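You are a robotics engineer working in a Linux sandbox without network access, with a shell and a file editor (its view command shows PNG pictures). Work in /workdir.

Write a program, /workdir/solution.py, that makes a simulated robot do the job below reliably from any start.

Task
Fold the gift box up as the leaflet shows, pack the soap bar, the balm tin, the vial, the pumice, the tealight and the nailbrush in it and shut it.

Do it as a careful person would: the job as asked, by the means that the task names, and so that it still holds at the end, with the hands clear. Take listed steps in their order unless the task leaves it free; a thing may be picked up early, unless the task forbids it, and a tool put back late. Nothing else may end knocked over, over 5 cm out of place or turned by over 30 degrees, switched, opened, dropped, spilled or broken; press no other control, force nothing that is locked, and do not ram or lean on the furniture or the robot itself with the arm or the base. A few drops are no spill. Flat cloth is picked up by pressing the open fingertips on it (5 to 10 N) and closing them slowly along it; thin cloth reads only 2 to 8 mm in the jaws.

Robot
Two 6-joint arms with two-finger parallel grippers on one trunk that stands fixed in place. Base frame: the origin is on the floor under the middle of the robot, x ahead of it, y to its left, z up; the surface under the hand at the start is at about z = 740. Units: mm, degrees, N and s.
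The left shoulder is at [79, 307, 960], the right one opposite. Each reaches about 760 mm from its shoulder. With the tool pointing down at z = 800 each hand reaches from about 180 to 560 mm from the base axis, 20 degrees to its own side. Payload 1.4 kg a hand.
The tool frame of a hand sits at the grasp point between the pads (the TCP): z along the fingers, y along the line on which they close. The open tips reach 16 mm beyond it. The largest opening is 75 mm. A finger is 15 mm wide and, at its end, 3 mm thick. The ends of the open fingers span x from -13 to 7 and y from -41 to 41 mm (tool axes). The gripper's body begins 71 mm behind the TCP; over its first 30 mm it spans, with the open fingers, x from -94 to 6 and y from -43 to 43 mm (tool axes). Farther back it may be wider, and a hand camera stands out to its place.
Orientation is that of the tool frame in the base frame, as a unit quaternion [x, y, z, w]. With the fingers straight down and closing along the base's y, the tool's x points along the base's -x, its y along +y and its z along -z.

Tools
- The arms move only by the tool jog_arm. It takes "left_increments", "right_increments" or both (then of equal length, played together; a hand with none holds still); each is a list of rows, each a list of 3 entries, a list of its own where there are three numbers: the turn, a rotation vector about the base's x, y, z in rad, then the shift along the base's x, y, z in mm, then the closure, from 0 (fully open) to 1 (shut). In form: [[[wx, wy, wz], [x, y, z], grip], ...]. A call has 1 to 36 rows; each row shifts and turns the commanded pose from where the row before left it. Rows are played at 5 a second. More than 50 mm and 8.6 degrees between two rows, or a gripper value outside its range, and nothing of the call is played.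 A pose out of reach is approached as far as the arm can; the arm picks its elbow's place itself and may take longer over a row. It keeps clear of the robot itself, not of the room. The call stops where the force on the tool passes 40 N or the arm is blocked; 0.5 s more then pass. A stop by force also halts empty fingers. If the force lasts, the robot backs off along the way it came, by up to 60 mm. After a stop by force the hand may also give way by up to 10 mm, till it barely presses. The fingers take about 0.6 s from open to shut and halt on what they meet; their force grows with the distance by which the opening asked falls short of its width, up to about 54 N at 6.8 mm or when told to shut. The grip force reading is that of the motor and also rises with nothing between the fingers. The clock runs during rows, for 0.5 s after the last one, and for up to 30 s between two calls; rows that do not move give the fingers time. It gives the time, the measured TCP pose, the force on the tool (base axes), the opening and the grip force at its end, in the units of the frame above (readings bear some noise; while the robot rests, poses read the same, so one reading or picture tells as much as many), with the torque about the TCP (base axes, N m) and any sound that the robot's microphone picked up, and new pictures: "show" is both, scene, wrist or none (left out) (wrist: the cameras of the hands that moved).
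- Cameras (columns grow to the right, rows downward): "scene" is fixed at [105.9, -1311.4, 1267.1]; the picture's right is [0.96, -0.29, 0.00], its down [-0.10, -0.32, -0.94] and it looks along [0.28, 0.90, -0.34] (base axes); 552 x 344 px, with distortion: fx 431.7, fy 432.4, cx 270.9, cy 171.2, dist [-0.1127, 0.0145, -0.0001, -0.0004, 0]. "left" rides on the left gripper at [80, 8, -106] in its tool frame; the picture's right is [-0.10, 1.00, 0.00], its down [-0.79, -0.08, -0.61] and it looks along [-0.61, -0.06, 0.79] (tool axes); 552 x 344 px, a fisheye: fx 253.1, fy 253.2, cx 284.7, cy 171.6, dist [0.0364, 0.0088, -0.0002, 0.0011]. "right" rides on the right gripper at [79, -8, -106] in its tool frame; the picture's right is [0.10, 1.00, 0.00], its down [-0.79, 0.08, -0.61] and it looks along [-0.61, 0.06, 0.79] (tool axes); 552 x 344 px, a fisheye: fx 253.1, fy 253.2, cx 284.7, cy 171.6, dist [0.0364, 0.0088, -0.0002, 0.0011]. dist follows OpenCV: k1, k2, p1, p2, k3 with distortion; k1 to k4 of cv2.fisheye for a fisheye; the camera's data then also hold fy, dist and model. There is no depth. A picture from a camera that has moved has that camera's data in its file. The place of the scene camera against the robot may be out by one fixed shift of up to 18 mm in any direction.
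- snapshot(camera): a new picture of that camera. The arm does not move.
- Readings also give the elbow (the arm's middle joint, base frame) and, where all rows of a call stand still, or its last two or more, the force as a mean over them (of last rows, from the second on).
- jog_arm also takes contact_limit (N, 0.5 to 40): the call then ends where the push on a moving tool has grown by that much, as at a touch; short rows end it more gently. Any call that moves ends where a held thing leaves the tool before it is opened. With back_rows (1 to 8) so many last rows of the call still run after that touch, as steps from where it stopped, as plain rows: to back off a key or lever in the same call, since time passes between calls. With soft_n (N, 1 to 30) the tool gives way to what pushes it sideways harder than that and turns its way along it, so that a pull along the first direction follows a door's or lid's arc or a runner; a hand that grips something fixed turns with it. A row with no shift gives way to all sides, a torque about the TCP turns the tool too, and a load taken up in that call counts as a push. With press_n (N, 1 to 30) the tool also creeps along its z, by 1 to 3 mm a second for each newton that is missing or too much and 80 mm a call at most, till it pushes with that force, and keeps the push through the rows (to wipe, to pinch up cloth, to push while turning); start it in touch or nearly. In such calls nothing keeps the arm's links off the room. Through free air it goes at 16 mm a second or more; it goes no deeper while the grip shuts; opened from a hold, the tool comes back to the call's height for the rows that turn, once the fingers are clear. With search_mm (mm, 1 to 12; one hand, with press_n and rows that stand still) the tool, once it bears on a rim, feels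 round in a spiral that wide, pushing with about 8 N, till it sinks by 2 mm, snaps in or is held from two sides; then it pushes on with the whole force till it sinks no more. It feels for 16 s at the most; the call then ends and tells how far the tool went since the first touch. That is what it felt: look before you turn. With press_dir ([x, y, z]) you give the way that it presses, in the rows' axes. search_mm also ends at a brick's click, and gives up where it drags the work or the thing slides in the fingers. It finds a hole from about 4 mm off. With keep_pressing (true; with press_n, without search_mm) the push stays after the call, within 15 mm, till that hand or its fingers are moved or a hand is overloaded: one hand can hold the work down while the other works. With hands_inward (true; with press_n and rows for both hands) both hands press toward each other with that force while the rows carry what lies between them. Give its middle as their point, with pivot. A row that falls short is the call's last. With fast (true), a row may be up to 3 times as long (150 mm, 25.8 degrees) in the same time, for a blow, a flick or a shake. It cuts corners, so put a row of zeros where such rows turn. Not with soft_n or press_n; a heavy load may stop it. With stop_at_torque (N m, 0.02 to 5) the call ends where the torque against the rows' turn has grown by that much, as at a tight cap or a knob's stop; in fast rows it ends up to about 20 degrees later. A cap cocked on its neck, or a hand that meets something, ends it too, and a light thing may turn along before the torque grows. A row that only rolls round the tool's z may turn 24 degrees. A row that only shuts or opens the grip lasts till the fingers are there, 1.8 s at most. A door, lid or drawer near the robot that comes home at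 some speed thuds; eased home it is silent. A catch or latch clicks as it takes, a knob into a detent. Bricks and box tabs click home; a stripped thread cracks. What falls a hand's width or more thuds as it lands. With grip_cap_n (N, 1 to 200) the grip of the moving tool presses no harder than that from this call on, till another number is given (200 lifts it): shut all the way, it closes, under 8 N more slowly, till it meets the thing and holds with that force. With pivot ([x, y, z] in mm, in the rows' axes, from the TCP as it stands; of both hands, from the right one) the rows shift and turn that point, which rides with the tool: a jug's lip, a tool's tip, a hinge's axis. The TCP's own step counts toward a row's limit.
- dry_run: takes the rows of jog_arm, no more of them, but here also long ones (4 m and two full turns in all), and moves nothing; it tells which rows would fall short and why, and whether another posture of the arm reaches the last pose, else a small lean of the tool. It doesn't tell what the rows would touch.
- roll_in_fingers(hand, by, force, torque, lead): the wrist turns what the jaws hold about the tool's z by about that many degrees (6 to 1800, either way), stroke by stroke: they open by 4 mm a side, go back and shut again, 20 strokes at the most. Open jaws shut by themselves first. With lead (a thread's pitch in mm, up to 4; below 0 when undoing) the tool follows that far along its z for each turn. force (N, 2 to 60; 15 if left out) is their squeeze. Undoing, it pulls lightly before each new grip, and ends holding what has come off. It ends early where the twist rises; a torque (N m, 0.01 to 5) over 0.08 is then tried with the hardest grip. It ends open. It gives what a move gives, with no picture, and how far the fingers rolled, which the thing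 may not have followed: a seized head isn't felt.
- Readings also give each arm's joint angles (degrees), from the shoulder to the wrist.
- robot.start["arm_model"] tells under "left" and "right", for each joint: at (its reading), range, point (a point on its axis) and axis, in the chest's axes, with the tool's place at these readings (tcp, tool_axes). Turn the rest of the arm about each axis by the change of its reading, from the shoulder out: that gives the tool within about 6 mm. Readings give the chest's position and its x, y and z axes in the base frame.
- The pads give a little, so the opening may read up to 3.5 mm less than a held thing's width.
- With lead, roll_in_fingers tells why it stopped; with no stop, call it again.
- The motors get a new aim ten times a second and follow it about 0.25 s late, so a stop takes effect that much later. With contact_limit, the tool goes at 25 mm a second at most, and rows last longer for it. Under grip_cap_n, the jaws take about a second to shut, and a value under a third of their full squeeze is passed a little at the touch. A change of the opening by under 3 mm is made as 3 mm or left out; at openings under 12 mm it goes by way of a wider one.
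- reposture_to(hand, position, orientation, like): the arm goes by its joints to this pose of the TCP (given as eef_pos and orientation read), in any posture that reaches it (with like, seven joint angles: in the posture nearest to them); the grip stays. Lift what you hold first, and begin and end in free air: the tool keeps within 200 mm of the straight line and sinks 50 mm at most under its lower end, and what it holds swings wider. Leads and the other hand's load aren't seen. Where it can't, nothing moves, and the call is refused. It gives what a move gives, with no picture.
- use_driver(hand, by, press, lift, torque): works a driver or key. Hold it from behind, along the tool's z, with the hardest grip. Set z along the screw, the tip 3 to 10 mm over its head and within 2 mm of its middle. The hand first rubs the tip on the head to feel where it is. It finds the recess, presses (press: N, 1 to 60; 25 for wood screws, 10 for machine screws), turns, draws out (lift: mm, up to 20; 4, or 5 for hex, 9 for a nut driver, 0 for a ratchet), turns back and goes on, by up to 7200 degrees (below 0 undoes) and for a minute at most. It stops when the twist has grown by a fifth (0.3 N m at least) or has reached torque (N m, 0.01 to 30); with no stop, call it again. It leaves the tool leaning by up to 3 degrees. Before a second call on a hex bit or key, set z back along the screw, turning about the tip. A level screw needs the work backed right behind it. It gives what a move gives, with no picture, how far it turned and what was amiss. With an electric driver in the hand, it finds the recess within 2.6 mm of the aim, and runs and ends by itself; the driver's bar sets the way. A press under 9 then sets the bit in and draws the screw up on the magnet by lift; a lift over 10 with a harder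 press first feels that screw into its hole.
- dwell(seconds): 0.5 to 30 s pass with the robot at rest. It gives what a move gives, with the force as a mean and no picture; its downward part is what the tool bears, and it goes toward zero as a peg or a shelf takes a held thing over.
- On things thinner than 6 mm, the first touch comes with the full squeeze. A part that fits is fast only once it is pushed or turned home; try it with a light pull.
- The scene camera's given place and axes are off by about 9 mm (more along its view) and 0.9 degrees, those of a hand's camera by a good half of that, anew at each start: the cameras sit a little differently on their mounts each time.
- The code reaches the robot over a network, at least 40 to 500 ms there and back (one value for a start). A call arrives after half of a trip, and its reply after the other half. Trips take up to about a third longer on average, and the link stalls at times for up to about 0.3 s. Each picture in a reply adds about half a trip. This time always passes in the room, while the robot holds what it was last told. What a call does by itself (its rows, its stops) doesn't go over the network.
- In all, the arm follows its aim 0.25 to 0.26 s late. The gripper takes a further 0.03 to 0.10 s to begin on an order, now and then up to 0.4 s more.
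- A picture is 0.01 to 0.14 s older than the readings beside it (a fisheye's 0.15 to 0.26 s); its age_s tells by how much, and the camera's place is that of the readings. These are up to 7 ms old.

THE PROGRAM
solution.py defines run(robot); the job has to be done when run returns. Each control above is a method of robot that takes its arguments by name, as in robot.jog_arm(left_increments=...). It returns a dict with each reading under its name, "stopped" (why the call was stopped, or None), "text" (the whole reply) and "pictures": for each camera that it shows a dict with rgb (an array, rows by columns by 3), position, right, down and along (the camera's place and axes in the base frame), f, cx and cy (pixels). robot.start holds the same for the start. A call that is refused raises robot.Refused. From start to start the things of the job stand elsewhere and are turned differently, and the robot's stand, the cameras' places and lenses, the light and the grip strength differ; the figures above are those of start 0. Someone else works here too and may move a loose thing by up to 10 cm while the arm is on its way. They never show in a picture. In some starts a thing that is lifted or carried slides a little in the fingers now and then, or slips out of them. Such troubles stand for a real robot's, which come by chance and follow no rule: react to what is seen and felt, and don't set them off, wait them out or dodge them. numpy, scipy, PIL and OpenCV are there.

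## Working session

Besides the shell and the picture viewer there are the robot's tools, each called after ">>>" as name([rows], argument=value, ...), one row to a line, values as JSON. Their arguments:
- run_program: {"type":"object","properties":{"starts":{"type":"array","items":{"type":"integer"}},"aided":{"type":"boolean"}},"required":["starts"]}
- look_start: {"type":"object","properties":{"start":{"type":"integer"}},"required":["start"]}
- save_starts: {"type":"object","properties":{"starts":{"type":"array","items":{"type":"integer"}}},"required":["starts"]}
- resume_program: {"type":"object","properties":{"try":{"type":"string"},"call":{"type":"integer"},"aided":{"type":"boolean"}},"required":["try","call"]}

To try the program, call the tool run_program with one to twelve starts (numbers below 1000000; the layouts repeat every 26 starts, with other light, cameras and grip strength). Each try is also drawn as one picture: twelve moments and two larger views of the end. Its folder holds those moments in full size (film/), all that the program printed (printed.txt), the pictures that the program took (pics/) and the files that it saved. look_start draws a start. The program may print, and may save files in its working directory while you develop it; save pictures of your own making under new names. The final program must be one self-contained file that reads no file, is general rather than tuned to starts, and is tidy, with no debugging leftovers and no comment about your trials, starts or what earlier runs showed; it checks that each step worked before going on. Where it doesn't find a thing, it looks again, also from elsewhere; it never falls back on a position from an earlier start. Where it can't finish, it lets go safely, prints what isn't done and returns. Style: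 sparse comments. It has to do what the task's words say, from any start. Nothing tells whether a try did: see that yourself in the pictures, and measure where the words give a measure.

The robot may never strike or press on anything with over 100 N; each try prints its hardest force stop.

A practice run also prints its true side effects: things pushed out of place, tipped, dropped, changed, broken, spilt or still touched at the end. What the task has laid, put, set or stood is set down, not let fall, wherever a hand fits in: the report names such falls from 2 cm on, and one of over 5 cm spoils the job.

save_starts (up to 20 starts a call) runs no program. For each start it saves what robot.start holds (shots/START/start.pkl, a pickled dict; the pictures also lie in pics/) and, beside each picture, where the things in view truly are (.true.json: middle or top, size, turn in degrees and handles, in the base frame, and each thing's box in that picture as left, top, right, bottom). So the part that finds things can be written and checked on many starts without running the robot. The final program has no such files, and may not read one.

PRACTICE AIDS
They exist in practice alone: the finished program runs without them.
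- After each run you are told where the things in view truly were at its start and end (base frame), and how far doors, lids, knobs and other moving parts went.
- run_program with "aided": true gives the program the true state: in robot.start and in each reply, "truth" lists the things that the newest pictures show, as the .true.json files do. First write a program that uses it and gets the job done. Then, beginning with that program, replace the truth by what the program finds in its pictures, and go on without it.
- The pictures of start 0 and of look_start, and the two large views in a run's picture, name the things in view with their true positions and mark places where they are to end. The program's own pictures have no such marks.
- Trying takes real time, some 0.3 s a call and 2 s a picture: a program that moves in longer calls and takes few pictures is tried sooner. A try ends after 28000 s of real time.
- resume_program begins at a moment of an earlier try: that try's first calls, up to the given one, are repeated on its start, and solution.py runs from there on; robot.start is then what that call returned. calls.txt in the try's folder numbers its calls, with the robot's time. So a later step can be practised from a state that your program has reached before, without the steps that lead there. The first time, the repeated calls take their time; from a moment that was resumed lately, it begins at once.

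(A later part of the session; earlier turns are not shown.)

```bash
cd /workdir; cat src/f_moves.py
```

```text
# ---------------------------------------------------------------- keeping clear


def make_hand():
    """Balls that cover a hand: place in the tool frame, radius, and the finger that carries each (or 0)."""
    balls = []
    for s in (1, -1):
        for h, t in ((2, 3.2), (14, 5.5), (28, 8.3), (42, 13.5), (56, 19), (68, 24)):
            balls += [(7 - t / 2, s * t / 2, 16 - h, t / 2, s), (-h / 2, s * t / 3, 16 - h, 1 + t / 3, s),
                      (-5 - h, s * t / 4, 16 - h, 1 + t / 3, s)]
        balls.append((-87, s * 21, -56, 8, s))
    balls += [(x, s * y, z, 9, 0) for x, y, z in ((-85, 35, -76), (-58, 36, -75), (-32, 37, -73), (-4, 34, -69), (-44, 25, -112)) for s in (1, -1)]
    balls += [(x, 0, z, r, 0) for x, z, r in ((-88, -72, 9), (-88, -107, 9), (-2, -75, 9), (-2, -112, 9), (-44, -95, 22), (-43, -130, 22),
                                              (32, -120, 9), (60, -126, 9), (80, -110, 10), (92, -121, 13))]
    return np.array(balls, float)


HAND = make_hand()
FINGERS = int(np.count_nonzero(HAND[:, 4]))
# Balls over the forearm and the two links of the wrist, each in its own frame.
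LINKS = (vec((0, 27, -243, 80), (0, 12, -150, 32), (0, 25, -105, 34), (0, 16, -50, 40), (0, -3, 0, 48)),
         vec((0, -49, 70, 27), (0, -77, 56, 28), *[(s * x, y, z, r) for x, y, z, r in ((20, -25, 4, 27), (21, -72, 85, 11), (11, -91, 82, 15)) for s in (1, -1)]),
         vec((17, 0, 0, 29), (-22, 0, -15, 27), (-44, 0, 8, 30)))
LINK_RADII = np.concatenate(LINKS)[:, 3]
# Something to stay above: middle, heading, half sizes and top.
Block = namedtuple("Block", "at turn half top")
TRUNK = Block(vec(-145, 0), 0, vec(300, 420), 850)
SHOULDERS = [Block(vec(60, y), 0, vec(45, 45), 1020) for y in (-300, 300)]
PARKED = vec(-12, 0, 90, 75, 90, 0)
UP = vec(0, 0, 1)
SHUT = 1.0


def tool(yaw, lean_u=0.0, lean_v=0.0):
    """Tool axes: the fingers' slanted edge faces yaw, and the hand leans toward +u and +v by so many degrees."""
    return spin(vec(-lean_v, lean_u, 0)) @ rz(yaw) @ DOWN


def beyond(block, xy):
    """How far places lie outside a block."""
    X = np.abs((xy - block.at) @ rz(block.turn)[:2, :2]) - block.half
    return np.linalg.norm(np.maximum(X, 0), axis=-1) + np.minimum(X.max(-1), 0)


def gap_to_blocks(balls, blocks):
    gap = np.inf
    for block in blocks:
        out, over = beyond(block, balls[:, :2]), balls[:, 2] - block.top
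        gap = min(gap, (np.hypot(np.maximum(out, 0), np.maximum(over, 0)) + np.minimum(np.maximum(out, over), 0) - balls[:, 3]).min())
    return gap


def closure(width):
    return 1 - width / 75


def low_corner(R, y=0.0):
    """The lowest point of a fingertip's end."""
    return vec(-0.5 - 7 * np.clip(R[2, 0] / 0.1, -1, 1), y, 16)


def make_skin():
    """Points on the four long edges of the shut fingers, from the middle of their tip."""
    h = np.arange(0, 71, 2.0)
    thick = np.interp(h, (0, 30, 40, 71), (3, 8.3, 12.8, 25.6))
    return np.concatenate([np.c_[x, s * thick, -h] for s in (1, -1) for x in (7.5 + 0 * h, -7.5 - h)])


FINGER_SKIN = make_skin()


def by_cost(*ranges):
    """All combinations of (values, best, cost per unit), the cheapest first."""
    grid = np.array(np.meshgrid(*[r[0] for r in ranges], indexing="ij"), float).reshape(len(ranges), -1).T
    cost = sum(((grid[:, k] - best) * weight) ** 2 for k, (_, best, weight) in enumerate(ranges))
    return grid[np.argsort(cost, kind="stable")]


def arm_points(hand, p, R, at, axes):
    yaw = axes[4] * np.sign(axes[4] @ (at[4] - at[3]))
    frames = (at[3], axes[3], unit(at[3] - at[2])), (at[3], axes[3], yaw), (at[4], yaw, R[:, 2])
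    return np.concatenate([p + hand @ R.T] + [o + link[:, :3] @ (x, skew(z) @ x, z) for link, (o, x, z) in zip(LINKS, frames)])


def gap_between(a, b):
    """Between two arms' balls; the robot itself keeps a margin free, going by its readings."""
    reach = a[:, None, 3] + b[None, :, 3]
    return min((cdist(a[:, :3], b[:, :3]) - reach).min(), (cdist(a[:, 4:], b[:, 4:]) - reach).min() - 3)


def paces(a, b):
    """The distance between two sets of joint angles, in steps of about a centimetre."""
    return np.abs((b - a) / (1.5, 1.5, 2, 3, 4, 6)).max(-1)


def grow_path(arm, goal, clear):
    """Grow two random trees of joint angles toward each other."""
    random, trees = np.random.default_rng(0), [[[arm.goal]], [[goal]]]

    def extend(tree, q):
        branch = tree[int(np.argmin(paces(np.array([b[-1] for b in tree]), q)))]
        q = branch[-1] + (q - branch[-1]) * min(1, 5 / (paces(branch[-1], q) + 1e-9))
        if arm.room(q) > 0 and clear(branch[-1], q):
            tree.append(branch + [q])
            return True

    for k in range(900):
        near, far = trees[k % 2], trees[1 - k % 2]
        if extend(near, near[random.integers(len(near))][-1] + random.normal(size=6) * (12, 12, 16, 24, 24, 36)):
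            while extend(far, near[-1][-1]):
                if paces(far[-1][-1], near[-1][-1]) < 1e-3:
                    rough, path = trees[0][-1] + trees[1][-1][-2::-1], [arm.goal]
                    while len(rough) > 1:
                        rough = rough[next(n for n in range(len(rough) - 1, 0, -1) if n == 1 or clear(rough[0], rough[n])):]
                        path.append(rough[0])
                    return path


class Mover(Cell):
    """Chooses poses that are in reach and clear, and travels between them."""

    def __init__(self, robot):
        super().__init__(robot)
        self.blocks = {"trunk": TRUNK}
        self.holder = self.held = self.pressing = None
        self.room, self.margin, self.upset = np.inf, 0, False
        # The options that the step at hand has taken so far.
        self.taken = []

    def rehearse(self, step, box):
        """The least room that a step would have with the box at a place; nothing moves."""
        twin = copy(self)
        twin.arms = {name: copy(arm) for name, arm in self.arms.items()}
        twin.left, twin.right = twin.arms.values()
        twin.robot, twin.holder, twin.box, twin.angles, twin.room = None, None, box, dict(self.angles), np.inf
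        for arm in twin.arms.values():
            arm.goal, arm.exit = PARKED, []
        try:
            step(twin)
        except Trouble:
            return -np.inf
        return twin.room

    def need(self, arm, room):
        self.room = min(self.room, room)
        if room < 2:
            raise Trouble(f"the {arm.name} hand has no room for its next move")

    def expect(self, arm, low, high, what):
        if self.robot and not low <= arm.width <= high:
            raise Trouble(f"the {arm.name} hand does not feel {what} between its fingers")

    def lag(self, arm, aim):
        """Where the tool has got to, from its aim."""
        p, R = self.to_box(*arm.pose())
        return p + R @ aim.point - aim.at if self.robot else np.zeros(3)

    def balls(self, arm, q=None, grip=None):
        """Balls over hand and forearm: true place, radius, and place as the readings have it."""
        local = HAND[:, :3] + np.outer(HAND[:, 4], (0, 37.5 * (1 - (arm.grip if grip is None else grip)), 0))
        local, q = np.r_[local, arm.load[:, :3]], arm.goal if q is None else q
        true, read = arm_points(local, *arm.true_chain(q)), arm_points(local, *arm.chain(q))
        return np.c_[true, np.r_[HAND[:, 3], arm.load[:, 3], LINK_RADII], read]

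    def gap_to_box(self, balls, angles, skip=()):
        P, gap = (balls[:, :3] - vec(*self.box[:2], TABLE)) @ rz(self.box[2]), np.inf
        for name, (R, t) in fold_frames(angles).items():
            if name not in skip:
                X = (P - t) @ R
                gap = min(gap, (np.hypot(np.maximum(outside(name, X[:, :2]), 0), X[:, 2] - CARD / 2) - balls[:, 3]).min())
        return gap - CARD / 2

    def gap_to_trunk(self, balls):
        return gap_to_blocks(balls[:, [4, 5, 6, 3]], [TRUNK, *SHOULDERS]) - 11.5

    def gap_to_room(self, balls):
        low = (balls[:, 2] - balls[:, 3]).min()
        return min(low - TABLE, gap_to_blocks(balls, [block for block in self.blocks.values() if block.top > low - 30]))

    def fingers(self, aim, grip=None):
        """The balls over the fingers alone, at an aim."""
        p, R = self.tool_pose(aim)
        local = HAND[:FINGERS, :3] + np.outer(HAND[:FINGERS, 4], (0, 37.5 * (1 - (aim.grip if grip is None else grip)), 0))
        return np.c_[p + local @ R.T, HAND[:FINGERS, 3]]

    def rate(self, arm, aims, avoid=None, shapes=None, least=-np.inf):
        """The least room along aims (mm, or like amounts), and the balls that the arm sweeps."""
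        q, grip, room, swept = None, arm.grip, np.inf if aims else -np.inf, []
        for aim in aims:
            q, free = arm.solve(*self.tool_pose(aim), q)
            room = min(room, 2.5 * free)
            if room < least:
                break
            grip = grip if aim.grip is None else aim.grip
            balls = self.balls(arm, q, grip)
            lead = arm.strain(q, aim.point, rz(self.box[2]) @ aim.push)
            swept += [balls[9:], self.balls(arm, q + lead, grip)[FINGERS:] if aim.push.any() else balls[-1:]]
            room = min(room, 2.5 * arm.room(q + lead), self.gap_to_room(balls[FINGERS:]), 2 - self.margin + self.gap_to_trunk(np.concatenate(swept[-2:])),
                       self.gap_to_room(balls[:FINGERS][HAND[:FINGERS, 2] < -20]),
                       *[5 + self.gap_to_box(balls[FINGERS:], shape) for shape in ([aim.shape or self.angles] + (shapes or []))])
            if avoid is not None:
                room = min(room, *[gap_between(b, avoid) - self.margin for b in swept[-2:]])
            if room < least:
                break
        return room, np.concatenate(swept or [np.zeros((0, 7))])

    def fitting(self, arm, options, make, enough=14, **limits):
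        """(room, option, swept balls): first those with room enough, in their order, then the tight ones and those tried twice."""
        tight = []
        for option in options:
            room, swept = self.rate(arm, make(*option), least=2, **limits)
            if self.taken.count((arm.name, *option)) > 1:
                room = min(room, max(2, min(room, enough) - 5))
            if room >= enough:
                yield room, option, swept
            elif room >= 2:
                tight.append((room, option, swept))
        yield from sorted(tight, key=lambda t: -t[0])

    def choose(self, arm, options, make, **limits):
        room, option, _ = next(self.fitting(arm, options, make, **limits), (0, None, None))
        self.need(arm, room)
        self.taken = self.taken + [(arm.name, *option)]
        return option

    def way(self, arm, goal, grip):
        """Joint angles to pass through on a clear way to the goal, or None."""
        if self.robot is None:
            return [goal]
        others, known = self.balls(self.other(arm)), {}

        def gap(q):
            balls = self.balls(arm, q, min(grip, arm.grip) if paces(q, arm.goal) < min(10, paces(q, goal)) else grip)
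            return vec(self.gap_to_room(balls), self.gap_to_box(balls, self.angles), gap_between(balls, others), self.gap_to_trunk(balls))

        ends = [(q, np.maximum(gap(q) - (3, 3, 1, 2), (-30, -30, -2, -3))) for q in (arm.goal, goal)]

        def free(q):
            need = np.min([least + max(0, paces(q, end) - 4) * vec(1, 1, 0.5, 0.3) for end, least in ends] + [(14, 14, 14, 5)], axis=0)
            return (gap(q) > need).all()

        def clear(a, b):
            key = a.tobytes() + b.tobytes()
            if key not in known:
                count = int(paces(a, b)) + 1
                known[key] = all(free(a + (b - a) * k / count) for k in sorted(range(1, count + 1), key=lambda k: k * 7 % count))
            return known[key]

        def asides(q):
            shifts = [vec(-out, -up, -fold, 0, 0, 0) for out in (0, 20, 45) for up, fold in ((0, 0), (8, 0), (18, 0), (30, -10))]
            return [np.clip(q + d, arm.low + 2, arm.high - 2) for d in shifts]

        paths = sorted(([arm.goal, a, b, goal] for a in asides(arm.goal) for b in asides(goal)),
                       key=lambda path: sum(map(paces, path, path[1:])))
        path = next((p for p in paths if clear(p[0], p[1]) and clear(p[2], p[3]) and clear(p[1], p[2])), None)
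        path = path or grow_path(arm, goal, clear)
        return path and path[1:]

    def travel(self, arm, goal, grip=None, alone=False, **options):
        """Go through free air to joint angles or an aim, sending the other arm aside if need be."""
        self.leave(arm)
        if isinstance(goal, Aim):
            goal, grip = self.joints(arm, goal), goal.grip
        grip, other = arm.grip if grip is None else grip, self.other(arm)
        if not alone and not other.exit and gap_between(self.balls(arm, goal, grip), self.balls(other)) < 20:
            self.park(other)
        path = self.way(arm, goal, grip)
        if path is None and not alone:
            self.park(other)
            path = self.way(arm, goal, grip)
        if path is None:
            raise Trouble(f"the {arm.name} hand finds no clear way")
        track, q0 = [], arm.goal
        for q in path:
            poses = [arm.chain(q0 + t * (q - q0))[:2] for t in np.linspace(0, 1, 7)]
            size = max(max(np.linalg.norm(b[0] - a[0]) / 40, np.linalg.norm(spin_of(b[1] @ a[1].T)) / 7.5)
                       for a, b in zip(poses, poses[1:]))
            count = int(np.ceil(6 * size - 1e-6))
            track += [(q0 + (q - q0) * k / count, grip, np.zeros(6)) for k in range(1, count + 1)]
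            q0 = q
        self.run({arm: track or [(goal, grip, np.zeros(6))]}, **{"rest": 1, **options})

    def park(self, arm):
        if arm.exit or paces(arm.goal, PARKED) > 2:
            self.travel(arm, PARKED, alone=True)

    def run(self, tracks, **options):
        """Play tracks that must not be stopped."""
        stopped = self.play(tracks, **options)
        ends = {arm: track[-1:] for arm, track in tracks.items() if track}
        if not stopped and 0 < max([0] + [paces(arm.goal, end[0][0]) for arm, end in ends.items()]) < 3:
            stopped = self.play(ends, **{**options, "rest": 2})
        if stopped:
            raise Trouble("a move was stopped: " + stopped)
        for arm, end in ends.items():
            if paces(arm.goal, end[0][0]) > 0.7:
                self.margin += 4
                raise Trouble(f"the {arm.name} hand fell short of where it was sent")

    def move(self, arm, aims, step=12.0, **options):
        self.together({arm: aims}, step, **options)

    def together(self, plans, step=12.0, **options):
        self.run(self.sweep(plans, step), **options)

    def insist(self, arm, aims, step, **options):
        """Move through aims although card slides between the pads."""
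        for aim in aims:
            stopped = self.play(self.sweep({arm: [aim]}, step), slipping=True, **options)
            if stopped:
                raise Trouble("a move was stopped: " + stopped)

    def leave(self, *arms):
        """Let go of the box."""
        plans = {arm: arm.exit for arm in arms if arm.exit}
        for arm in plans:
            arm.exit, self.holder = [], None if arm is self.holder else self.holder
        if len({len(aims) for aims in plans.values()}) > 1:
            groups = [{arm: aims} for arm, aims in plans.items()]
        else:
            groups = [plans] if plans else []
        for group in groups:
            self.together({arm: aims[:-1] for arm, aims in group.items()}, rest=2)
            self.together({arm: aims[-1:] for arm, aims in group.items()}, 14)

    def wait(self, seconds):
        if self.robot:
            self.take(self.robot.dwell(seconds=seconds))

    def back_off(self):
        """After trouble: loosen the grips and draw both hands up and away from whatever they touch."""
        self.holder, self.upset = None, True
        for arm in self.arms.values():
            p, R = self.to_box(*arm.true_chain(arm.goal)[:2])
            grip = min(arm.grip, max(0, closure(arm.width + 16)))
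            arm.exit, arm.hold, arm.load = [], None, arm.load[:0]
            away = unit(UP - R[:, 2])
            for shift in 0 * away, 30 * away, 75 * away + (0, 25 * arm.side, 0):
                if self.gap_to_box(self.balls(arm), self.angles) < 25 or p[2] < 170:
                    try:
                        self.play(self.sweep({arm: [Aim(p + shift, R, np.zeros(3), grip)]}, 8), rest=2, grip_cap_n=200)
                    except Trouble:
                        break

    def hold_aims(self, arm, force, u, v, yaw, lean_u, lean_v):
        R = tool(arm.side * yaw, lean_u, arm.side * lean_v)
        at, tip = vec(u, v, CARD), low_corner(R)
        return [Aim(at + (0, 0, 62), R, tip, 1.0), Aim(at + (0, 0, 9), R, tip), Aim(at, R, tip, push=vec(0, 0, -3)),
                Aim(at, R, tip, push=vec(0, 0, -force))]

    def prepare(self, arm, options, make, places, force):
        """Bring a hand to the start of its best option while the other presses the box's floor down at one of the places."""
        other, best = self.other(arm), (0, None, None)
        leans = by_cost((range(-80, 81, 20), -20, 0.4), (range(-45, 16, 15), -10, 1), (range(0, 41, 10), 20, 1),
                        (range(len(places)), 0, 15))
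        holds = [(*places[int(k)], *o) for *o, k in leans[:200]]
        if self.holder is other and self.held[:2] in places:
            holds.insert(0, self.held)

        def pressing(*hold):
            down = self.hold_aims(other, force, *hold)
            fingers = self.fingers(down[-1], SHUT)
            return down[::-3] if min(self.gap_to_box(fingers, shape, ("floor",)) for shape in shapes) > 6 else []

        for room, option, swept in islice(self.fitting(arm, options, make), 8):
            shapes = [aim.shape for aim in make(*option) if aim.shape] + [self.angles]
            free, hold, _ = next(self.fitting(other, holds, pressing, 10, avoid=swept, shapes=shapes), (0, None, None))
            best = max(best, (min(room, free), option, hold), key=lambda b: b[0])
            if best[0] >= 10:
                break
        self.note(arm, best)
        room, option, hold = best
        self.need(arm, room)
        self.taken = self.taken + [(arm.name, *option), (other.name, *hold)]
        if self.holder is not other or hold is not self.held:
            self.leave(other)
        self.travel(arm, make(*option)[0])
        down = self.hold_aims(other, force, *hold)
        if self.holder is None:
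            self.travel(other, down[0], alone=True)
            self.move(other, down[1:2], 16)
        self.move(other, down[3 if self.holder else 2:], 5, rest=1)
        self.holder, self.held, self.pressing = other, hold, down[-1]
        other.exit = [down[2], down[1], down[0]._replace(grip=None)]
        return option

    def note(self, arm, best):
        pass
```

```bash
cd /workdir; cat src/j_job.py src/z_run.py; cat dev/devtools.py dev/e0.py dev/build.py
```

```text
# ---------------------------------------------------------------- the job


class Job(Packer):
    def attempt(self, act):
        """Gives the trouble that an act ran into, if any."""
        try:
            act()
        except Trouble as trouble:
            self.tell("TROUBLE " + str(trouble))
            self.back_off()
            return trouble

    def repeat(self, act, done, look=None, tries=4):
        """Act and look till the step is done."""
        self.margin, self.taken = 0, []
        for _ in range(tries):
            trouble = self.attempt(act)
            if look and self.attempt(look):
                look()
            if done(trouble):
                return
        raise trouble or Trouble("it did not come out as it should")

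    def near_first(self):
        return (1, -1) if self.box[1] > 0 else (-1, 1)

    def look_at_side(self, s):
        side, front, back = (name + TAG[s] for name in ("side", "fear", "bear"))
        self.leave(self.left, self.right)
        fit = self.look(self.arm_at(s), vec(0, s * 30, 0), {side: 6 if self.angles[side] > 78 else 45, front: 10, back: 10}, 300)
        self.angles[front] = self.angles[back] = self.angles[min(front, back, key=fit["spread"].get)]

    def look_at_tray(self, arm=None, **loose):
        arm = arm or self.arm_at(self.near_first()[0])
        self.look(arm, vec(0, 0, 15), {"sideL": 6, "sideR": 6, **loose} if self.angles["front"] < 70 else loose, 300)

    def look_at_lid(self, arm=None, **loose):
        self.leave(self.left, self.right)
        self.look(arm or self.arm_at(self.near_first()[0]), vec(70, 0, 50), {"back": 8, "lid": 8, **loose}, 310)

    def where_room(self, x, steps, look, enough=7, slack=25):
        step, moved = self.make_room(x, steps, enough, slack)
        if moved:
            look()
        step(self)

    def with_either(self, method):
        return [lambda job, s=s: method(job, job.arm_at(s)) for s in self.near_first()]

    def raise_sides(self):
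        self.look(self.right, vec(0, 0, 0), {}, 300)
        for s in (-1, 1):
            self.repeat(partial(self.fold_side, s), lambda failed: self.angles["side" + TAG[s]] > 78, partial(self.look_at_side, s))

    def fold_ears(self):
        def fold(job, s, e):
            job.hold_still(job.arm_at(-s))
            job.fold_ear(s, e, *((154, 94) if e > 0 else (148, 85)))

        for e, x in ((1, 350), (-1, 380)):
            for s in (-1, 1):
                self.repeat(partial(self.where_room, x, [partial(fold, s=s, e=e)], self.look_at_tray, 2, 15), lambda failed: not failed,
                            partial(self.look_at_tray, self.arm_at(s)))

    def hold_still(self, arm):
        if not arm.exit:
            self.hold_sides([arm], by_cost(((0,), 0, 0), ((-25, -10, 5), -10, 1)))

    def bend_front(self):
        self.repeat(partial(self.where_room, 385, [partial(Job.tilt, e=-1)], self.look_at_tray, 7, 10), lambda failed: self.angles["front"] > 16,
                    partial(self.look_at_tray, front=15))

    def fold_front(self):
        self.repeat(partial(self.where_room, 385, self.with_either(Job.roll_front), partial(self.look_at_tray, front=5)), lambda failed: not failed,
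                    lambda: (self.leave(self.left, self.right), self.look_at_tray(front=25)))

    def bend_back(self):
        self.repeat(partial(self.where_room, 360, [partial(Job.tilt, e=1)], self.look_at_tray, 7, 40), lambda failed: self.angles["back"] > 9,
                    partial(self.look_at_lid, back=12, lid=3))

    def raise_back(self):
        self.repeat(partial(self.where_room, 340, self.with_either(Job.raise_lid), self.look_at_lid, 6, 10),
                    lambda failed: self.angles["back"] + self.angles["lid"] > 42, partial(self.look_at_lid, back=20))

    def fold_wings(self):
        for s in (-1, 1):
            name = "wing" + TAG[s]
            self.repeat(partial(self.where_room, 340, [partial(Job.fold_wing, s=s)], self.look_at_lid, 5), lambda failed: self.angles[name] > 70,
                        partial(self.look_at_lid, self.arm_at(s), **{name: 25}))

    def fold_flap(self):
        self.repeat(partial(self.where_room, 340, self.with_either(Job.bend_flap), self.look_at_lid), lambda failed: not failed,
                    partial(self.look_at_lid, flap=20))

    def pack_all(self):
        for name in sorted(THINGS, key=lambda n: (self.spots[n].at[1] > 0, self.spots[n].at[0])):
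            self.repeat(partial(self.pack, name), lambda failed: name in self.packed, tries=7)
        self.blocks = {key: block for key, block in self.blocks.items() if key not in THINGS}

    def shut(self):
        self.repeat(partial(self.where_room, 340, self.with_either(Job.shut_lid), self.look_at_lid, 4),
                    lambda failed: self.angles["back"] + self.angles["lid"] > 170, partial(self.look_at_lid, back=20, lid=40))

    def stand_clear(self):
        for arm in self.arms.values():
            try:
                self.park(arm)
            except Trouble:
                self.back_off()


STEPS = {
    "find the box and the things": Job.survey, "fold up the sides": Job.raise_sides, "fold in the ears": Job.fold_ears,
    "fold up the front wall": Job.bend_front, "roll the wall over the ears": Job.fold_front,
    "bend the back wall": Job.bend_back, "raise the lid": Job.raise_back, "fold the wings": Job.fold_wings, "fold the flap": Job.fold_flap,
    "pack the things": Job.pack_all, "shut the lid": Job.shut,
}


def run(robot):
    job, left = Job(robot), list(STEPS)
    try:
        for step in STEPS.values():
            step(job)
            left.pop(0)
    except (Trouble, robot.Refused) as trouble:
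        print(f"Not done: {', '.join(left)} ({trouble})")
        job.back_off()
    job.stand_clear()
import pickle, os, time, traceback
np.set_printoptions(precision=1, suppress=True, linewidth=170)
LOG = None
def log(*a):
    global LOG
    if LOG is None: LOG = open('log.txt', 'w')
    print(*a, file=LOG, flush=True)

def truth_of(reply):
    return {t['name'].replace('gift box ', ''): t for t in reply.get('truth', [])}

TN = {'front wall':'front','wall top':'top','inner wall':'inner','back wall':'back','lid':'lid','lid flap':'flap','left side':'sideL','right side':'sideR',
      'left front ear':'fearL','right front ear':'fearR','left back ear':'bearL','right back ear':'bearR','left lid wing':'wingL','right lid wing':'wingR'}

def true_angles(reply):
    return {TN[n]: t['now'] for n, t in truth_of(reply).items() if n in TN}

def true_box(reply):
    b = truth_of(reply).get('gift box')
    return vec(*b['centre'][:2], wrap(b['yaw'] + 90)) if b else None

def fmt(x, n=0): return ','.join(f'{c:.{n}f}' for c in x)

def tell(cell, tag, *arms, pt=TIP):
    r = cell.reply; b = truth_of(r).get('gift box')
    s = f"{tag} t{r.get('time',0):.0f} c{cell.robot.n}"
    for a in arms:
        p, R = cell.to_box(*a.pose()); g, Rg = cell.to_box(*a.true_chain(a.goal)[:2])
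        k = pt if a is arms[-1] else TIP
        s += f" {a.name[0]} tip[{fmt(p+R@k)}] lag[{fmt(p+R@k-g-Rg@k)}] P[{fmt(rz(-cell.box[2])@a.pushing(k), 1)}] w{a.width:.1f}"
    if b and (np.abs(true_box(r) - cell.__dict__.get('told_box', 0)).max() > 0.5 or b['tilt']):
        cell.told_box = true_box(r); s += f" box[{fmt(true_box(r), 1)}]" + (f" z{b['centre'][2]} tilt{b['tilt']}" if b['tilt'] else '')
    old = cell.__dict__.setdefault('told', {})
    new = {n: v for n, v in true_angles(r).items() if abs(v - old.get(n, 0)) > 1.4}; old.update(new)
    s += ' ' + ' '.join(f'{n}={v:.0f}' for n, v in new.items())
    log(s)

def overlay(pic, eye, axes, angles, found=None, S=2):
    im = cv2.resize(np.clip(pic.rgb[:, :, ::-1], 0, 255).astype(np.uint8), None, fx=S, fy=S, interpolation=cv2.INTER_CUBIC)
    fr = fold_frames(angles); P = rim_points(fr, RIM)[0]
    d = np.linalg.norm(P - eye, axis=1); vis = hits(fr, eye, unit(P - eye)).min(0) > d - 4
    X = (P - eye) @ axes
    for u, v in pic.pixels(X)[vis & (X[:, 2] > 5)]: cv2.circle(im, (int((u + .5) * S), int((v + .5) * S)), 1, (0, 140, 0), -1)
    for u, v in ([] if found is None else found): cv2.circle(im, (int((u + .5) * S), int((v + .5) * S)), 1, (0, 0, 255), -1)
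    return im

class Spy:
    def __init__(s, robot, n=0): s.robot = robot; s.start = robot.start; s.Refused = robot.Refused; s.n = n
    def __getattr__(s, k):
        f = getattr(s.robot, k)
        def g(**kw):
            s.n += 1; r = f(**kw)
            odd = [l for l in r.get('text', '').split('\n') if l and not l.startswith(('time', 'left_', 'right_', 'chest', 'truth', 'pictures', 'picture', 'left joints allow', 'stops so far', 'right joints allow', 'taken'))]
            if 'out of reach' in r.get('text', ''): log('   joints', r['left_joint angles'], r['right_joint angles'], r['left_grip_width'], r['right_grip_width'])
            if odd: log('   >>', s.n, ' | '.join(odd)[:220])
            return r
        return g

def freeze(o):
    if isinstance(o, Arm): return ('__arm', o.name)
    if isinstance(o, Picture): return ('__pic', {**o.__dict__, 'rgb': o.rgb.astype(np.float16)})
    if isinstance(o, tuple) and hasattr(o, '_fields'): return ('__nt', type(o).__name__, [freeze(x) for x in o])
    if isinstance(o, (list, tuple)): return type(o)(freeze(x) for x in o)
    if isinstance(o, dict): return {k: freeze(v) for k, v in o.items()}
    return o

def thaw(o, arms):
    if isinstance(o, tuple) and len(o) and isinstance(o[0], str):
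        if o[0] == '__arm': return arms[o[1]]
        if o[0] == '__nt': return globals()[o[1]](*[thaw(x, arms) for x in o[2]])
        if o[0] == '__pic':
            p = Picture.__new__(Picture); p.__dict__.update(o[1]); p.rgb = p.rgb.astype(np.float32); return p
    if isinstance(o, (list, tuple)): return type(o)(thaw(x, arms) for x in o)
    if isinstance(o, dict): return {k: thaw(v, arms) for k, v in o.items()}
    return o

def dump(cell, name):
    d = {k: v for k, v in cell.__dict__.items() if k not in ('robot', 'shots', 'last_fit') and not callable(v)}
    d['reply'] = {k: v for k, v in cell.reply.items() if k != 'pictures'}
    pickle.dump((freeze(d), {h: freeze(a.__dict__) for h, a in cell.arms.items()}, cell.robot.n), open(f'{name}.state', 'wb'))
    log('CHECKPOINT', name, 'call', cell.robot.n)

def restore(robot, path, cls):
    d, ad, n = pickle.load(open(path, 'rb')); cell = cls.__new__(cls)
    arms = {h: Arm.__new__(Arm) for h in ad}
    for h, a in ad.items(): arms[h].__dict__.update(thaw(a, arms))
    cell.__dict__.update(thaw(d, arms)); cell.shots = []; cell.blocks['trunk'] = TRUNK
    cell.robot = Spy(robot, n) if robot else None
    if robot is not None: cell.reply = robot.start
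    return cell

class Dev(Job):
    def take(self, reply):
        rec = {a.name: (a.sent, a.goal + a.trim + a.bias) for a in self.arms.values()}
        with open('takes.pkl', 'ab') as f: pickle.dump((self.robot.n, rec, {k: v for k, v in reply.items() if k not in ('pictures', 'truth', 'text')}), f)
        return super().take(reply)
    def tell(self, tag, arm=None, pt=TIP):
        if self.robot is None or tag.startswith('rehearsed'): return
        tell(self, tag, *([arm] if arm else []), pt=pt)
        if tag.startswith('TROUBLE'): print(f"  c{self.robot.n}", tag[:150])
    def note(self, arm, b):
        if self.robot: log(' plan', arm.name, *[None if o is None else np.round(o).astype(int).tolist() for o in b[1:]], f'{b[0]:.0f}')
    def saw(self, arm, pic, loose):
        f = self.last_fit; n = self.robot.n
        tb = true_box(self.reply); ta = true_angles(self.reply)
        log(' saw', n, arm.name, fmt(self.box), '' if tb is None else 'd' + fmt(self.box - tb, 1), f and f"n{f['count']} {f['share']:.2f}",
            ' '.join(f"{n}={self.angles[n]:.0f}±{f['spread'][n] if f else 0:.1f}" + (f"({ta[n]:.0f})" if n in ta else '') for n in loose))
        cv2.imwrite(f'saw{n:04d}.jpg', overlay(pic, *self.to_box(*arm.camera()), self.angles, f and f['found'], 1))
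        pickle.dump((self.to_box(*arm.camera()), self.angles, ta), open(f'saw{n:04d}.pkl', 'wb'))
    def spotted(self, arm, pic, found, seen):
        T = truth_of(self.reply); n = self.robot.n
        log(' spotted', n, arm.name, ' '.join(f"{k[:4]}[{fmt(s.at)} {s.turn:.0f} {s.score:.2f}]" + (f"d{fmt(s.at[:2] - T[k]['centre'][:2])}" if k in T and 'centre' in T[k] else '') for k, s in found.items() if k in seen),
            '| not', ' '.join(f'{k[:4]}{s.score:.2f}' for k, s in found.items() if k not in seen))
        im = np.clip(pic.rgb[:, :, ::-1], 0, 255).astype(np.uint8).copy(); eye, axes = arm.camera()
        for k in seen:
            s, t = found[k], THINGS[k]
            P = np.c_[corners(vec(t.long, t.wide) / 2) @ rz(s.turn)[:2, :2].T + s.at[:2], np.full(4, s.at[2] + t.mark)]
            cv2.polylines(im, [np.rint(pic.pixels((P - eye) @ axes)).astype(np.int32)], True, (0, 0, 255))
        cv2.imwrite(f'saw{n:04d}s.jpg', im)
        pickle.dump((freeze(pic), arm.camera(), self.box, {k: v for k, v in T.items() if k in THINGS}, true_box(self.reply), {k: tuple(s) for k, s in self.spots.items()}), open(f'saw{n:04d}s.pkl', 'wb'))

def pick(robot, pattern):
    import glob
    def miss(f):
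        r = pickle.load(open(f, 'rb'))[0]['reply']
        return sum(np.abs(np.array(r[k]) - robot.start[k]).max() for k in ('left_eef_pos', 'right_eef_pos')) + 0.01 * abs(r['time'] - robot.start['time'])
    best = min(glob.glob(pattern), key=miss); log('FROM', best, miss(best))
    return best

def run(robot):
    src = globals().get('FROM')
    if src and '*' in src: src = pick(robot, src)
    if src: c = restore(robot, src, Dev); first = int(os.path.basename(src)[:2]) + 1
    else: c = Dev(Spy(robot)); first = 0
    if src:
        [c.__dict__.setdefault(k, v) for k, v in dict(hidden_at=np.zeros(3), taken=[], upset=False).items()]
        for a in c.arms.values(): c.command_anew(a)
    if 'before' in globals(): before(c)
    names = list(STEPS); out = []; k = 0
    try:
        for k in range(first, globals().get('UPTO', len(names))):
            t = time.process_time(); log('=====', k, names[k])
            STEPS[names[k]](c); dump(c, f'{k:02d}')
            log('cpu', round(time.process_time() - t), 'angles', ' '.join(f'{n}={v:.0f}' for n, v in c.angles.items()))
            out.append(f"{k}:c{c.robot.n}t{c.reply['time']:.0f}")
        if 'after' in globals(): after(c)
    except Exception as e:
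        print('FAILED at', k, repr(e)[:200]); log(traceback.format_exc())
        if not isinstance(e, (Trouble, robot.Refused)): print(traceback.format_exc()[-400:])
        c.back_off()
    c.stand_clear()
    print(' '.join(out))

import sys,glob
parts=sorted(glob.glob('/workdir/src/[a-y]_*.py'))
s=''.join(open(p).read() for p in parts)
open('/workdir/dev/lib.py','w').write(s)
if len(sys.argv)>1: s+='\n\n'+open('/workdir/dev/devtools.py').read()+'\n\n'+open(sys.argv[1]).read()
else: s+=open('/workdir/src/z_run.py').read()
open('/workdir/solution.py','w').write(s)
```

```bash
cd /workdir; sed -n 292,316p src/h_fold.py; cat src/e_cell.py src/i_pack.py
```

```text
            u, _, w = Q @ vec(-166, 0, 0) + t - (np.interp(a, (80, 100), (3, 0)), 0, 0)
            return jaws(np.interp(a, (30, 75), (-82, -89)), u, w, f * vec(max(0, Q[0, 2]), 0, Q[2, 2]), *option)._replace(shape=shape)

        start = self.angles["front"]

        def outline(*option):
            outside = raising(start, 0, *option, gap=8)
            return [outside._replace(at=outside.at + 25 * UP), outside, raising(60, 3, *option),
                    rolling(10, 5, *option), rolling(90, 7, *option), rolling(170, 7, *option)]

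        options = by_cost((arm.side * vec(20, 40, 59), 50 * arm.side, 0.2), ((-10, 0, 10, 22), -10, 1), ((0, 12), 0, 1))
        option = self.prepare(arm, options, outline, [(20, -arm.side * 45), (45, -arm.side * 60)], 18)
        self.move(arm, outline(*option)[1:2] + [raising(start, 0, *option)], 8)
        self.move(arm, [raising(a, 3.5 - a / 60, *option) for a in np.linspace(start + 5, 90, 7)], 7, rest=2)
        self.tell("front up", arm)
        self.move(arm, [rolling(a, 4.5, *option) for a in range(15, 106, 15)], 5)
        self.tell("rolling", arm, rolling(105, 0, *option).point)
        self.insist(arm, [jaws(outer, -35, w, -f * UP, *option) for outer, w, f in ((-87, 32, 7), (-81, 19, 8), (-78.5, 8, 8), (-78.5, 8, 2))], 5, rest=1)
        self.tell(f"rolled w{arm.width:.1f}", arm)
        for inner in (-46, -58):
            self.insist(arm, [jaws(-78.3, inner, 7, -2 * UP, *option)], 3, rest=2)
            self.tell(f"closing w{arm.width:.1f}", arm)
        pinch = jaws(-73.3, -73.3, 7, 0 * UP, *option)
        self.insist(arm, [pinch], 3, rest=3)
        self.tell(f"pinched w{arm.width:.1f}", arm)


# ---------------------------------------------------------------- robot and belief

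TIP = vec(-0.5, 0, 16)
# A point of the tool at a place in the box frame, with the tool's axes, its closure, its push and the creases' angles then.
Aim = namedtuple("Aim", "at R point grip push shape", defaults=(TIP, None, np.zeros(3), None))
ONE_VIEW = np.diag(np.r_[[0.15] * 3, [0.7] * 3] ** 2)


class Cell:
    """The two arms, and a Gaussian belief about their errors and the box's place."""

    def __init__(self, robot):
        self.robot, self.reply = robot, robot.start
        self.arms = {h: Arm(h, robot.start) for h in HANDS}
        self.left, self.right = self.arms["left"], self.arms["right"]
        for arm in self.arms.values():
            arm.read(robot.start)
        self.box = WORK * (1, 1, 0)
        self.angles = dict(FLAT)
        self.cover = np.diag(np.r_[ARM_SPREAD, ARM_SPREAD, 12, 12, 3] ** 2)
        self.clicks = 0

    def other(self, arm):
        return self.right if arm is self.left else self.left

    def part(self, arm):
        return np.arange(len(ARM_SPREAD)) + (0 if arm is self.left else len(ARM_SPREAD))

    def to_world(self, p, R=np.eye(3)):
        B = rz(self.box[2])
        return B @ p + vec(*self.box[:2], TABLE), B @ R

    def to_box(self, p, R=np.eye(3), box=None):
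        box = self.box if box is None else box
        B = rz(-box[2])
        return B @ (p - vec(*box[:2], TABLE)), B @ R

    def correct(self, index, H, cover, x, after):
        """Take in a fit that moved H @ state (prior covariance cover) by x and left the covariance after."""
        gain = self.cover[:, index] @ H.T @ np.linalg.inv(cover)
        step = gain @ x
        self.cover = self.cover - gain @ (cover - after) @ gain.T
        for arm in self.arms.values():
            arm.errors = arm.errors + step[self.part(arm)]
        self.box = self.box + step[-3:]

    def learn_mount(self, arm, pic):
        fit = fit_fingers(pic, arm)
        if fit:
            index = self.part(arm)[14:]
            cover = self.cover[np.ix_(index, index)]
            H, noise = np.eye(6), np.linalg.inv(fit[1]) + np.diag([0.05] * 3 + [0.3] * 3) ** 2
            K = cover @ np.linalg.inv(cover + noise)
            self.correct(index, H, cover, K @ (fit[0] - arm.errors[14:]), cover - K @ cover)
        return fit is not None

    @property
    def belief(self):
        return self.box, dict(self.angles), self.cover.copy(), self.left.errors, self.right.errors

    @belief.setter
    def belief(self, belief):
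        self.box, angles, cover, self.left.errors, self.right.errors = belief
        self.angles, self.cover = dict(angles), cover.copy()

    def forget_box(self, mm, deg):
        self.cover[-3:], self.cover[:, -3:] = 0, 0
        self.cover[-3:, -3:] = np.diag([mm, mm, deg]) ** 2

    def glimpse_box(self, arm, pic, loose, mm, deg):
        """Bring the box's place and loose creases (name: spread) near to what a hand picture shows."""
        votes, camera = card_votes(pic), arm.camera()
        x0, spread = np.r_[self.box, [self.angles[n] for n in loose]], np.r_[mm, mm, deg, list(loose.values())]

        def score(x):
            mask = silhouette(pic, *self.to_box(*camera, x[:3]), {**self.angles, **dict(zip(loose, x[3:]))})
            return (votes * mask).sum() - 3 * (((x - x0) / spread) ** 2).sum()

        x = max((climb(score, x0 + np.r_[0, 0, 0, k * spread[3:]], spread) for k in ((0, -1, 1) if loose else (0,))), key=lambda r: r[0])[1]
        self.box, self.angles = x[:3], {**self.angles, **dict(zip(loose, x[3:]))}

    def see_box(self, arm, pic, loose=None):
        """Update the belief from a hand picture; None if the box is not as expected."""
        index = np.r_[self.part(arm), -3, -2, -1]
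        x0 = np.r_[arm.errors, self.box]
        eye, axes = self.to_box(*arm.camera())

        def view(x):
            e, A = self.to_box(*arm.camera(x[:-3]), x[-3:])
            return np.r_[spin_of(A @ axes.T), e - eye]

        H = slopes(view, x0)
        cover = H @ self.cover[np.ix_(index, index)] @ H.T + ONE_VIEW
        fit = fit_box(pic, eye, axes, cover, self.angles, loose or {})
        self.last_fit = fit
        if not fit or fit["count"] < 30 or fit["share"] < 0.45 or fit["x"] @ np.linalg.solve(cover, fit["x"]) > 45:
            return None
        self.correct(index, H, cover, fit["x"], fit["cover"])
        self.angles = fit["angles"]
        return fit

    def take(self, reply):
        self.clicks += str(reply.get("heard")).count("click")
        self.reply = reply
        for arm in self.arms.values():
            arm.read(reply)
        return reply

    def command_anew(self, arm):
        """A stop resets the commanded pose to one that the readings do not tell."""
        p, R = arm.sent
        with suppress(self.robot.Refused):
            self.take(self.robot.reposture_to(hand=arm.name, position=p.tolist(), orientation=Rotation.from_matrix(R).as_quat().tolist(),
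                                              like=self.reply[arm.name + "_joint angles"]))

    def play(self, tracks, rest=0, slipping=False, **options):
        """Play joint tracks {arm: [(q, grip, bias), ...]} together, one entry a row; gives the reason for a stop, if any."""
        if self.robot is None:
            for arm, track in tracks.items():
                arm.goal, arm.grip, arm.bias = track[-1] if track else (arm.goal, arm.grip, arm.bias)
                arm.q = arm.goal
            return None
        first, count = 0, max(len(t) for t in tracks.values()) + rest
        while first < count:
            rows, states = {arm: [] for arm in tracks}, []
            for k in range(first, min(count, first + 36)):
                for arm, track in tracks.items():
                    rows[arm].append(arm.row_to(*track[min(k, len(track) - 1)] if track else (arm.goal, arm.grip, arm.bias)))
                states.append([(arm.goal, arm.trim, arm.bias, arm.sent) for arm in self.arms.values()])
            reply = self.take(self.robot.jog_arm(**{arm.name + "_increments": rows[arm] for arm in tracks}, **options))
            slipped = slipping and re.search(r"row (\d+)[^\n]*held thing left", reply["text"])
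            played = int(slipped[1]) if slipped else len(states)
            for arm, state in zip(self.arms.values(), states[played - 1]):
                if slipped:
                    arm.goal, arm.trim, arm.bias, arm.sent = state
                    self.command_anew(arm)
                elif reply["stopped"] or any(key.startswith(arm.name + " hand out of reach") for key in reply):
                    arm.goal, arm.trim, arm.bias, arm.sent = arm.q, np.zeros(6), np.zeros(6), arm.chain(arm.q)[:2]
                    self.command_anew(arm)
            if reply["stopped"] and not slipped:
                return str(reply["stopped"])
            first += played

    def tool_pose(self, aim):
        return self.to_world(aim.at - aim.R @ aim.point, aim.R)

    def joints(self, arm, aim, near=None):
        q, room = arm.solve(*self.tool_pose(aim), near)
        if room < 1:
            raise Trouble(f"the {arm.name} hand cannot reach {aim.at.round()} of the box")
        return q

    def sweep(self, plans, step):
        """Joint tracks along straight lines through each arm's aims, in step with each other."""
        tracks = {arm: [(arm.goal, arm.grip, arm.bias)] for arm in plans}
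        for aims in zip(*plans.values()):
            legs, size = [], 0
            for arm, aim in zip(plans, aims):
                q, grip, bias = tracks[arm][-1]
                p, R = self.to_box(*arm.true_chain(q)[:2])
                wide = 0 if aim.grip is None else aim.grip - grip
                point = aim.point + (0, 37.5 * wide * np.sign(aim.point[1]), 0)
                p, w = p + R @ point, spin_of(aim.R @ R.T)
                lead = arm.strain(self.joints(arm, aim, q), aim.point, rz(self.box[2]) @ aim.push) - bias
                size = max(size, np.linalg.norm(aim.at - p) / step, np.linalg.norm(w) / min(6.0, step), np.abs(lead).max() / 1.5)
                legs.append((arm, aim, p, R, point, w, grip, wide, bias, lead))
            for arm, aim, p, R, point, w, grip, wide, bias, lead in legs:
                for t in np.linspace(0, 1, int(size) + 2)[1:]:
                    between = Aim(p + t * (aim.at - p), spin(t * w) @ R, point + t * (aim.point - point))
                    tracks[arm].append((self.joints(arm, between, tracks[arm][-1][0]), grip + t * wide, bias + t * lead))
        return {arm: track[1:] for arm, track in tracks.items()}

    def settle(self, *arms, within=1.2):
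        """Work off what the soft joints leave between goal and reading."""
        for _ in range(3):
            off = [a for a in arms if np.linalg.norm(a.chain(a.q)[0] - a.chain(a.goal)[0]) > within]
            if not off:
                break
            for arm in off:
                arm.trim = np.clip(arm.trim + 0.9 * (arm.goal - arm.q), -2, 2)
            self.play({arm: [] for arm in off}, rest=1)


# ---------------------------------------------------------------- packing

# The things go in two behind each other, in three files across the box.
FILES = {56: ("vial", "balm tin"), 0: ("soap bar", "pumice"), -56: ("nailbrush", "tealight")}
LOAD = vec(*[(x, 0, 8, 20) for x in (-16, 0, 16)])


def around(thing, at, heading, lean, tilt, width):
    """The fingers either side of a thing that rests at a place, their slanted edge facing the heading."""
    R = rz(heading) @ ry(-lean) @ rx(tilt) @ DOWN
    deep = 2 + 7 * cos(lean) + 7.5 * abs(sin(lean)) + thing.wide / 2 * abs(sin(tilt))
    return Aim(at, R, TIP - (0, 0, 7) - deep * R[2], closure(min(75, width)))


def raised(aim, mm, **changes):
    return aim._replace(at=aim.at + mm * UP, **changes)


class Packer(Folder):
    def __init__(self, robot):
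        super().__init__(robot)
        self.packed = {}
        # Where a thing was out of sight from just above it; if it lies there still, the lid is in the way.
        self.hidden_at = np.zeros(3)

    def slots(self, name):
        """The free places for a thing in the box."""
        v, pair = next((v, pair) for v, pair in FILES.items() if name in pair)
        long, mate = THINGS[name].long, pair[1 - pair.index(name)]
        gap = (134 - long - THINGS[mate].long) / 3
        rows = [vec(-64 + gap + long / 2, v, CARD), vec(70 - gap - long / 2, v, CARD)]
        if mate in self.packed:
            return [max(rows, key=lambda slot: abs(slot[0] - self.packed[mate][0]))]
        return rows[::-1]

    def finger_room(self, aim, name):
        fingers = self.fingers(aim)
        others = [block for key, block in self.blocks.items() if key != name and block.top > BOARD_TOP]
        return min(gap_to_blocks(fingers, others), self.gap_to_box(fingers, self.angles, ("floor",)))

    def plan_carry(self, arm, name, goals, ways):
        """Aims to take a thing across (way 0) or along (90) and to set it down at a goal (place, headings), with the room they have."""
        thing, spot = THINGS[name], self.spots[name]
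        at, turn = self.to_box(spot.at)[0], spot.turn - self.box[2]
        headings = [turn + way + flip for way in ways for flip in (0, 180)] if thing.long > thing.wide else range(-150, 181, 30)
        best = 2, None, None

        def room(aim, lift):
            return min(self.finger_room(aim, name) + 4, self.rate(arm, [aim, raised(aim, lift)], least=2)[0])

        for lean, tilt in by_cost(((0, 10, 20, 30, 40), 14, 1), ((-8, 0, 8), 0, 3)):
            takes = [around(thing, at, h, lean, tilt, 24 + (thing.wide if abs(sin(h - turn)) < 0.5 else thing.long)) for h in headings]
            take_room, take = max(((min(16, room(aim, 80)), aim) for aim in takes), key=lambda r: r[0])
            if take_room <= best[0]:
                continue
            width = 75 * (1 - take.grip) - 16
            for change in (0, -8, 8):
                puts = [around(thing, place, h, lean + change, tilt, width)._replace(point=take.point) for place, turns in goals for h in turns]
                put_room, put = max(((min(12, room(aim, 85)), aim) for aim in puts), key=lambda r: r[0])
                best = max(best, (min(take_room, put_room) - abs(change) / 4, take, put), key=lambda b: b[0])
            if best[0] >= 8:
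                break
        return best

    def carry(self, arm, name, take, put):
        thing, width = THINGS[name], 75 * (1 - put.grip) - 8
        self.travel(arm, raised(take, 70))
        before = self.spots[name]
        if name not in self.spot_things(arm, self.photograph(arm), before.at, 60):
            hidden, self.hidden_at = np.linalg.norm(before.at - self.hidden_at) < 12, before.at
            if not hidden:
                return
        shift = rz(-self.box[2]) @ (self.spots[name].at - before.at)
        if np.linalg.norm(shift) > 15 or thing.long > thing.wide and abs(wrap(self.spots[name].turn - before.turn, 180)) > 10:
            return
        take = take._replace(at=take.at + shift)
        self.move(arm, [raised(take, 28)], 14, rest=1)
        self.settle(arm)
        self.move(arm, [take], 6, rest=1)
        self.tell("around " + name, arm, take.point)
        self.move(arm, [take._replace(grip=SHUT)], rest=6, grip_cap_n=14)
        self.tell("gripped", arm, take.point)
        self.expect(arm, width - 7, width + 4, "the " + name)
        del self.blocks[name]
        try:
            self.move(arm, [raised(take, 80, grip=SHUT)], 12)
            arm.load = LOAD
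            self.travel(arm, raised(put, 85, grip=SHUT))
            arm.load = LOAD[:0]
            self.expect(arm, width - 7, width + 4, "the " + name)
            self.move(arm, [raised(put, 30, grip=SHUT)], 10, rest=1)
            self.settle(arm)
            self.insist(arm, [put._replace(grip=SHUT, push=-1.5 * UP)], 5, rest=2)
            self.tell("down", arm, take.point)
        finally:
            p, R = arm.pose()
            self.spots[name] = before._replace(at=vec(*(p + R @ take.point)[:2], TABLE))
        self.move(arm, [put], rest=3, grip_cap_n=200)
        self.move(arm, [raised(put, 28)], 6)
        self.move(arm, [raised(put, 85)], 16)

    def lies_well(self, name):
        """Whether a thing is in the tray and leaves room for the flap and the wings."""
        thing, spot = THINGS[name], self.spots[name]
        at, R = self.to_box(spot.at, rz(spot.turn))
        half = np.abs(R[:2, :2]) @ (thing.long, thing.wide) / 2 if thing.long > thing.wide else thing.wide / 2
        return (at[:2] - half > (-63, -95)).all() and (at[:2] + half < (76, 95)).all()

    def look_in_box(self, arm):
        self.look(arm, vec(15, 0, 15), {"back": 6, "lid": 6}, 270)
        return self.spot_things(arm, self.shots[-1].pic, self.to_world(np.zeros(3))[0], 100)

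    def pack(self, name):
        spot = self.spots[name]
        arm = self.nearest_arm(spot.at)
        self.park(self.other(arm))
        if name not in self.look_for_things(arm, spot.at, 230, 120)[0]:
            self.search([name], spot.at)
            return
        for slot in self.slots(name):
            if self.lies_well(name) and np.linalg.norm((self.to_box(self.spots[name].at)[0] - slot)[:2]) < 15:
                self.packed[name] = slot
                return
        round_one = THINGS[name].long == THINGS[name].wide
        room, take, put = self.plan_carry(arm, name, [(slot, (0, -25, 25) if round_one else (0,)) for slot in self.slots(name)], (0,))
        inside = take is not None
        if not inside:
            near = [vec(*(board.at + rz(board.turn)[:2, 0] * k), BOARD_TOP) for board in self.boards for k in (-80, -40, 0, 40, 80)]
            near = [p for p in near if all(np.linalg.norm(p - s.at) > 70 for s in self.spots.values())]
            near = sorted(near, key=lambda p: np.linalg.norm(p[:2] - (400, 280 * arm.side)))[:2]
            goals = [(self.to_box(p)[0], heading(p - arm.points[0]) - self.box[2] + vec(0, -30, 30)) for p in near]
            room, take, put = self.plan_carry(arm, name, goals, (0, 90)) if goals else (0, None, None)
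        self.note(arm, (room, put and put.at, None))
        self.need(arm, room)
        self.carry(arm, name, take, put)
        if inside and self.in_tray(self.spots[name].at) and name in self.look_in_box(arm) and self.lies_well(name):
            self.packed[name] = put.at
```

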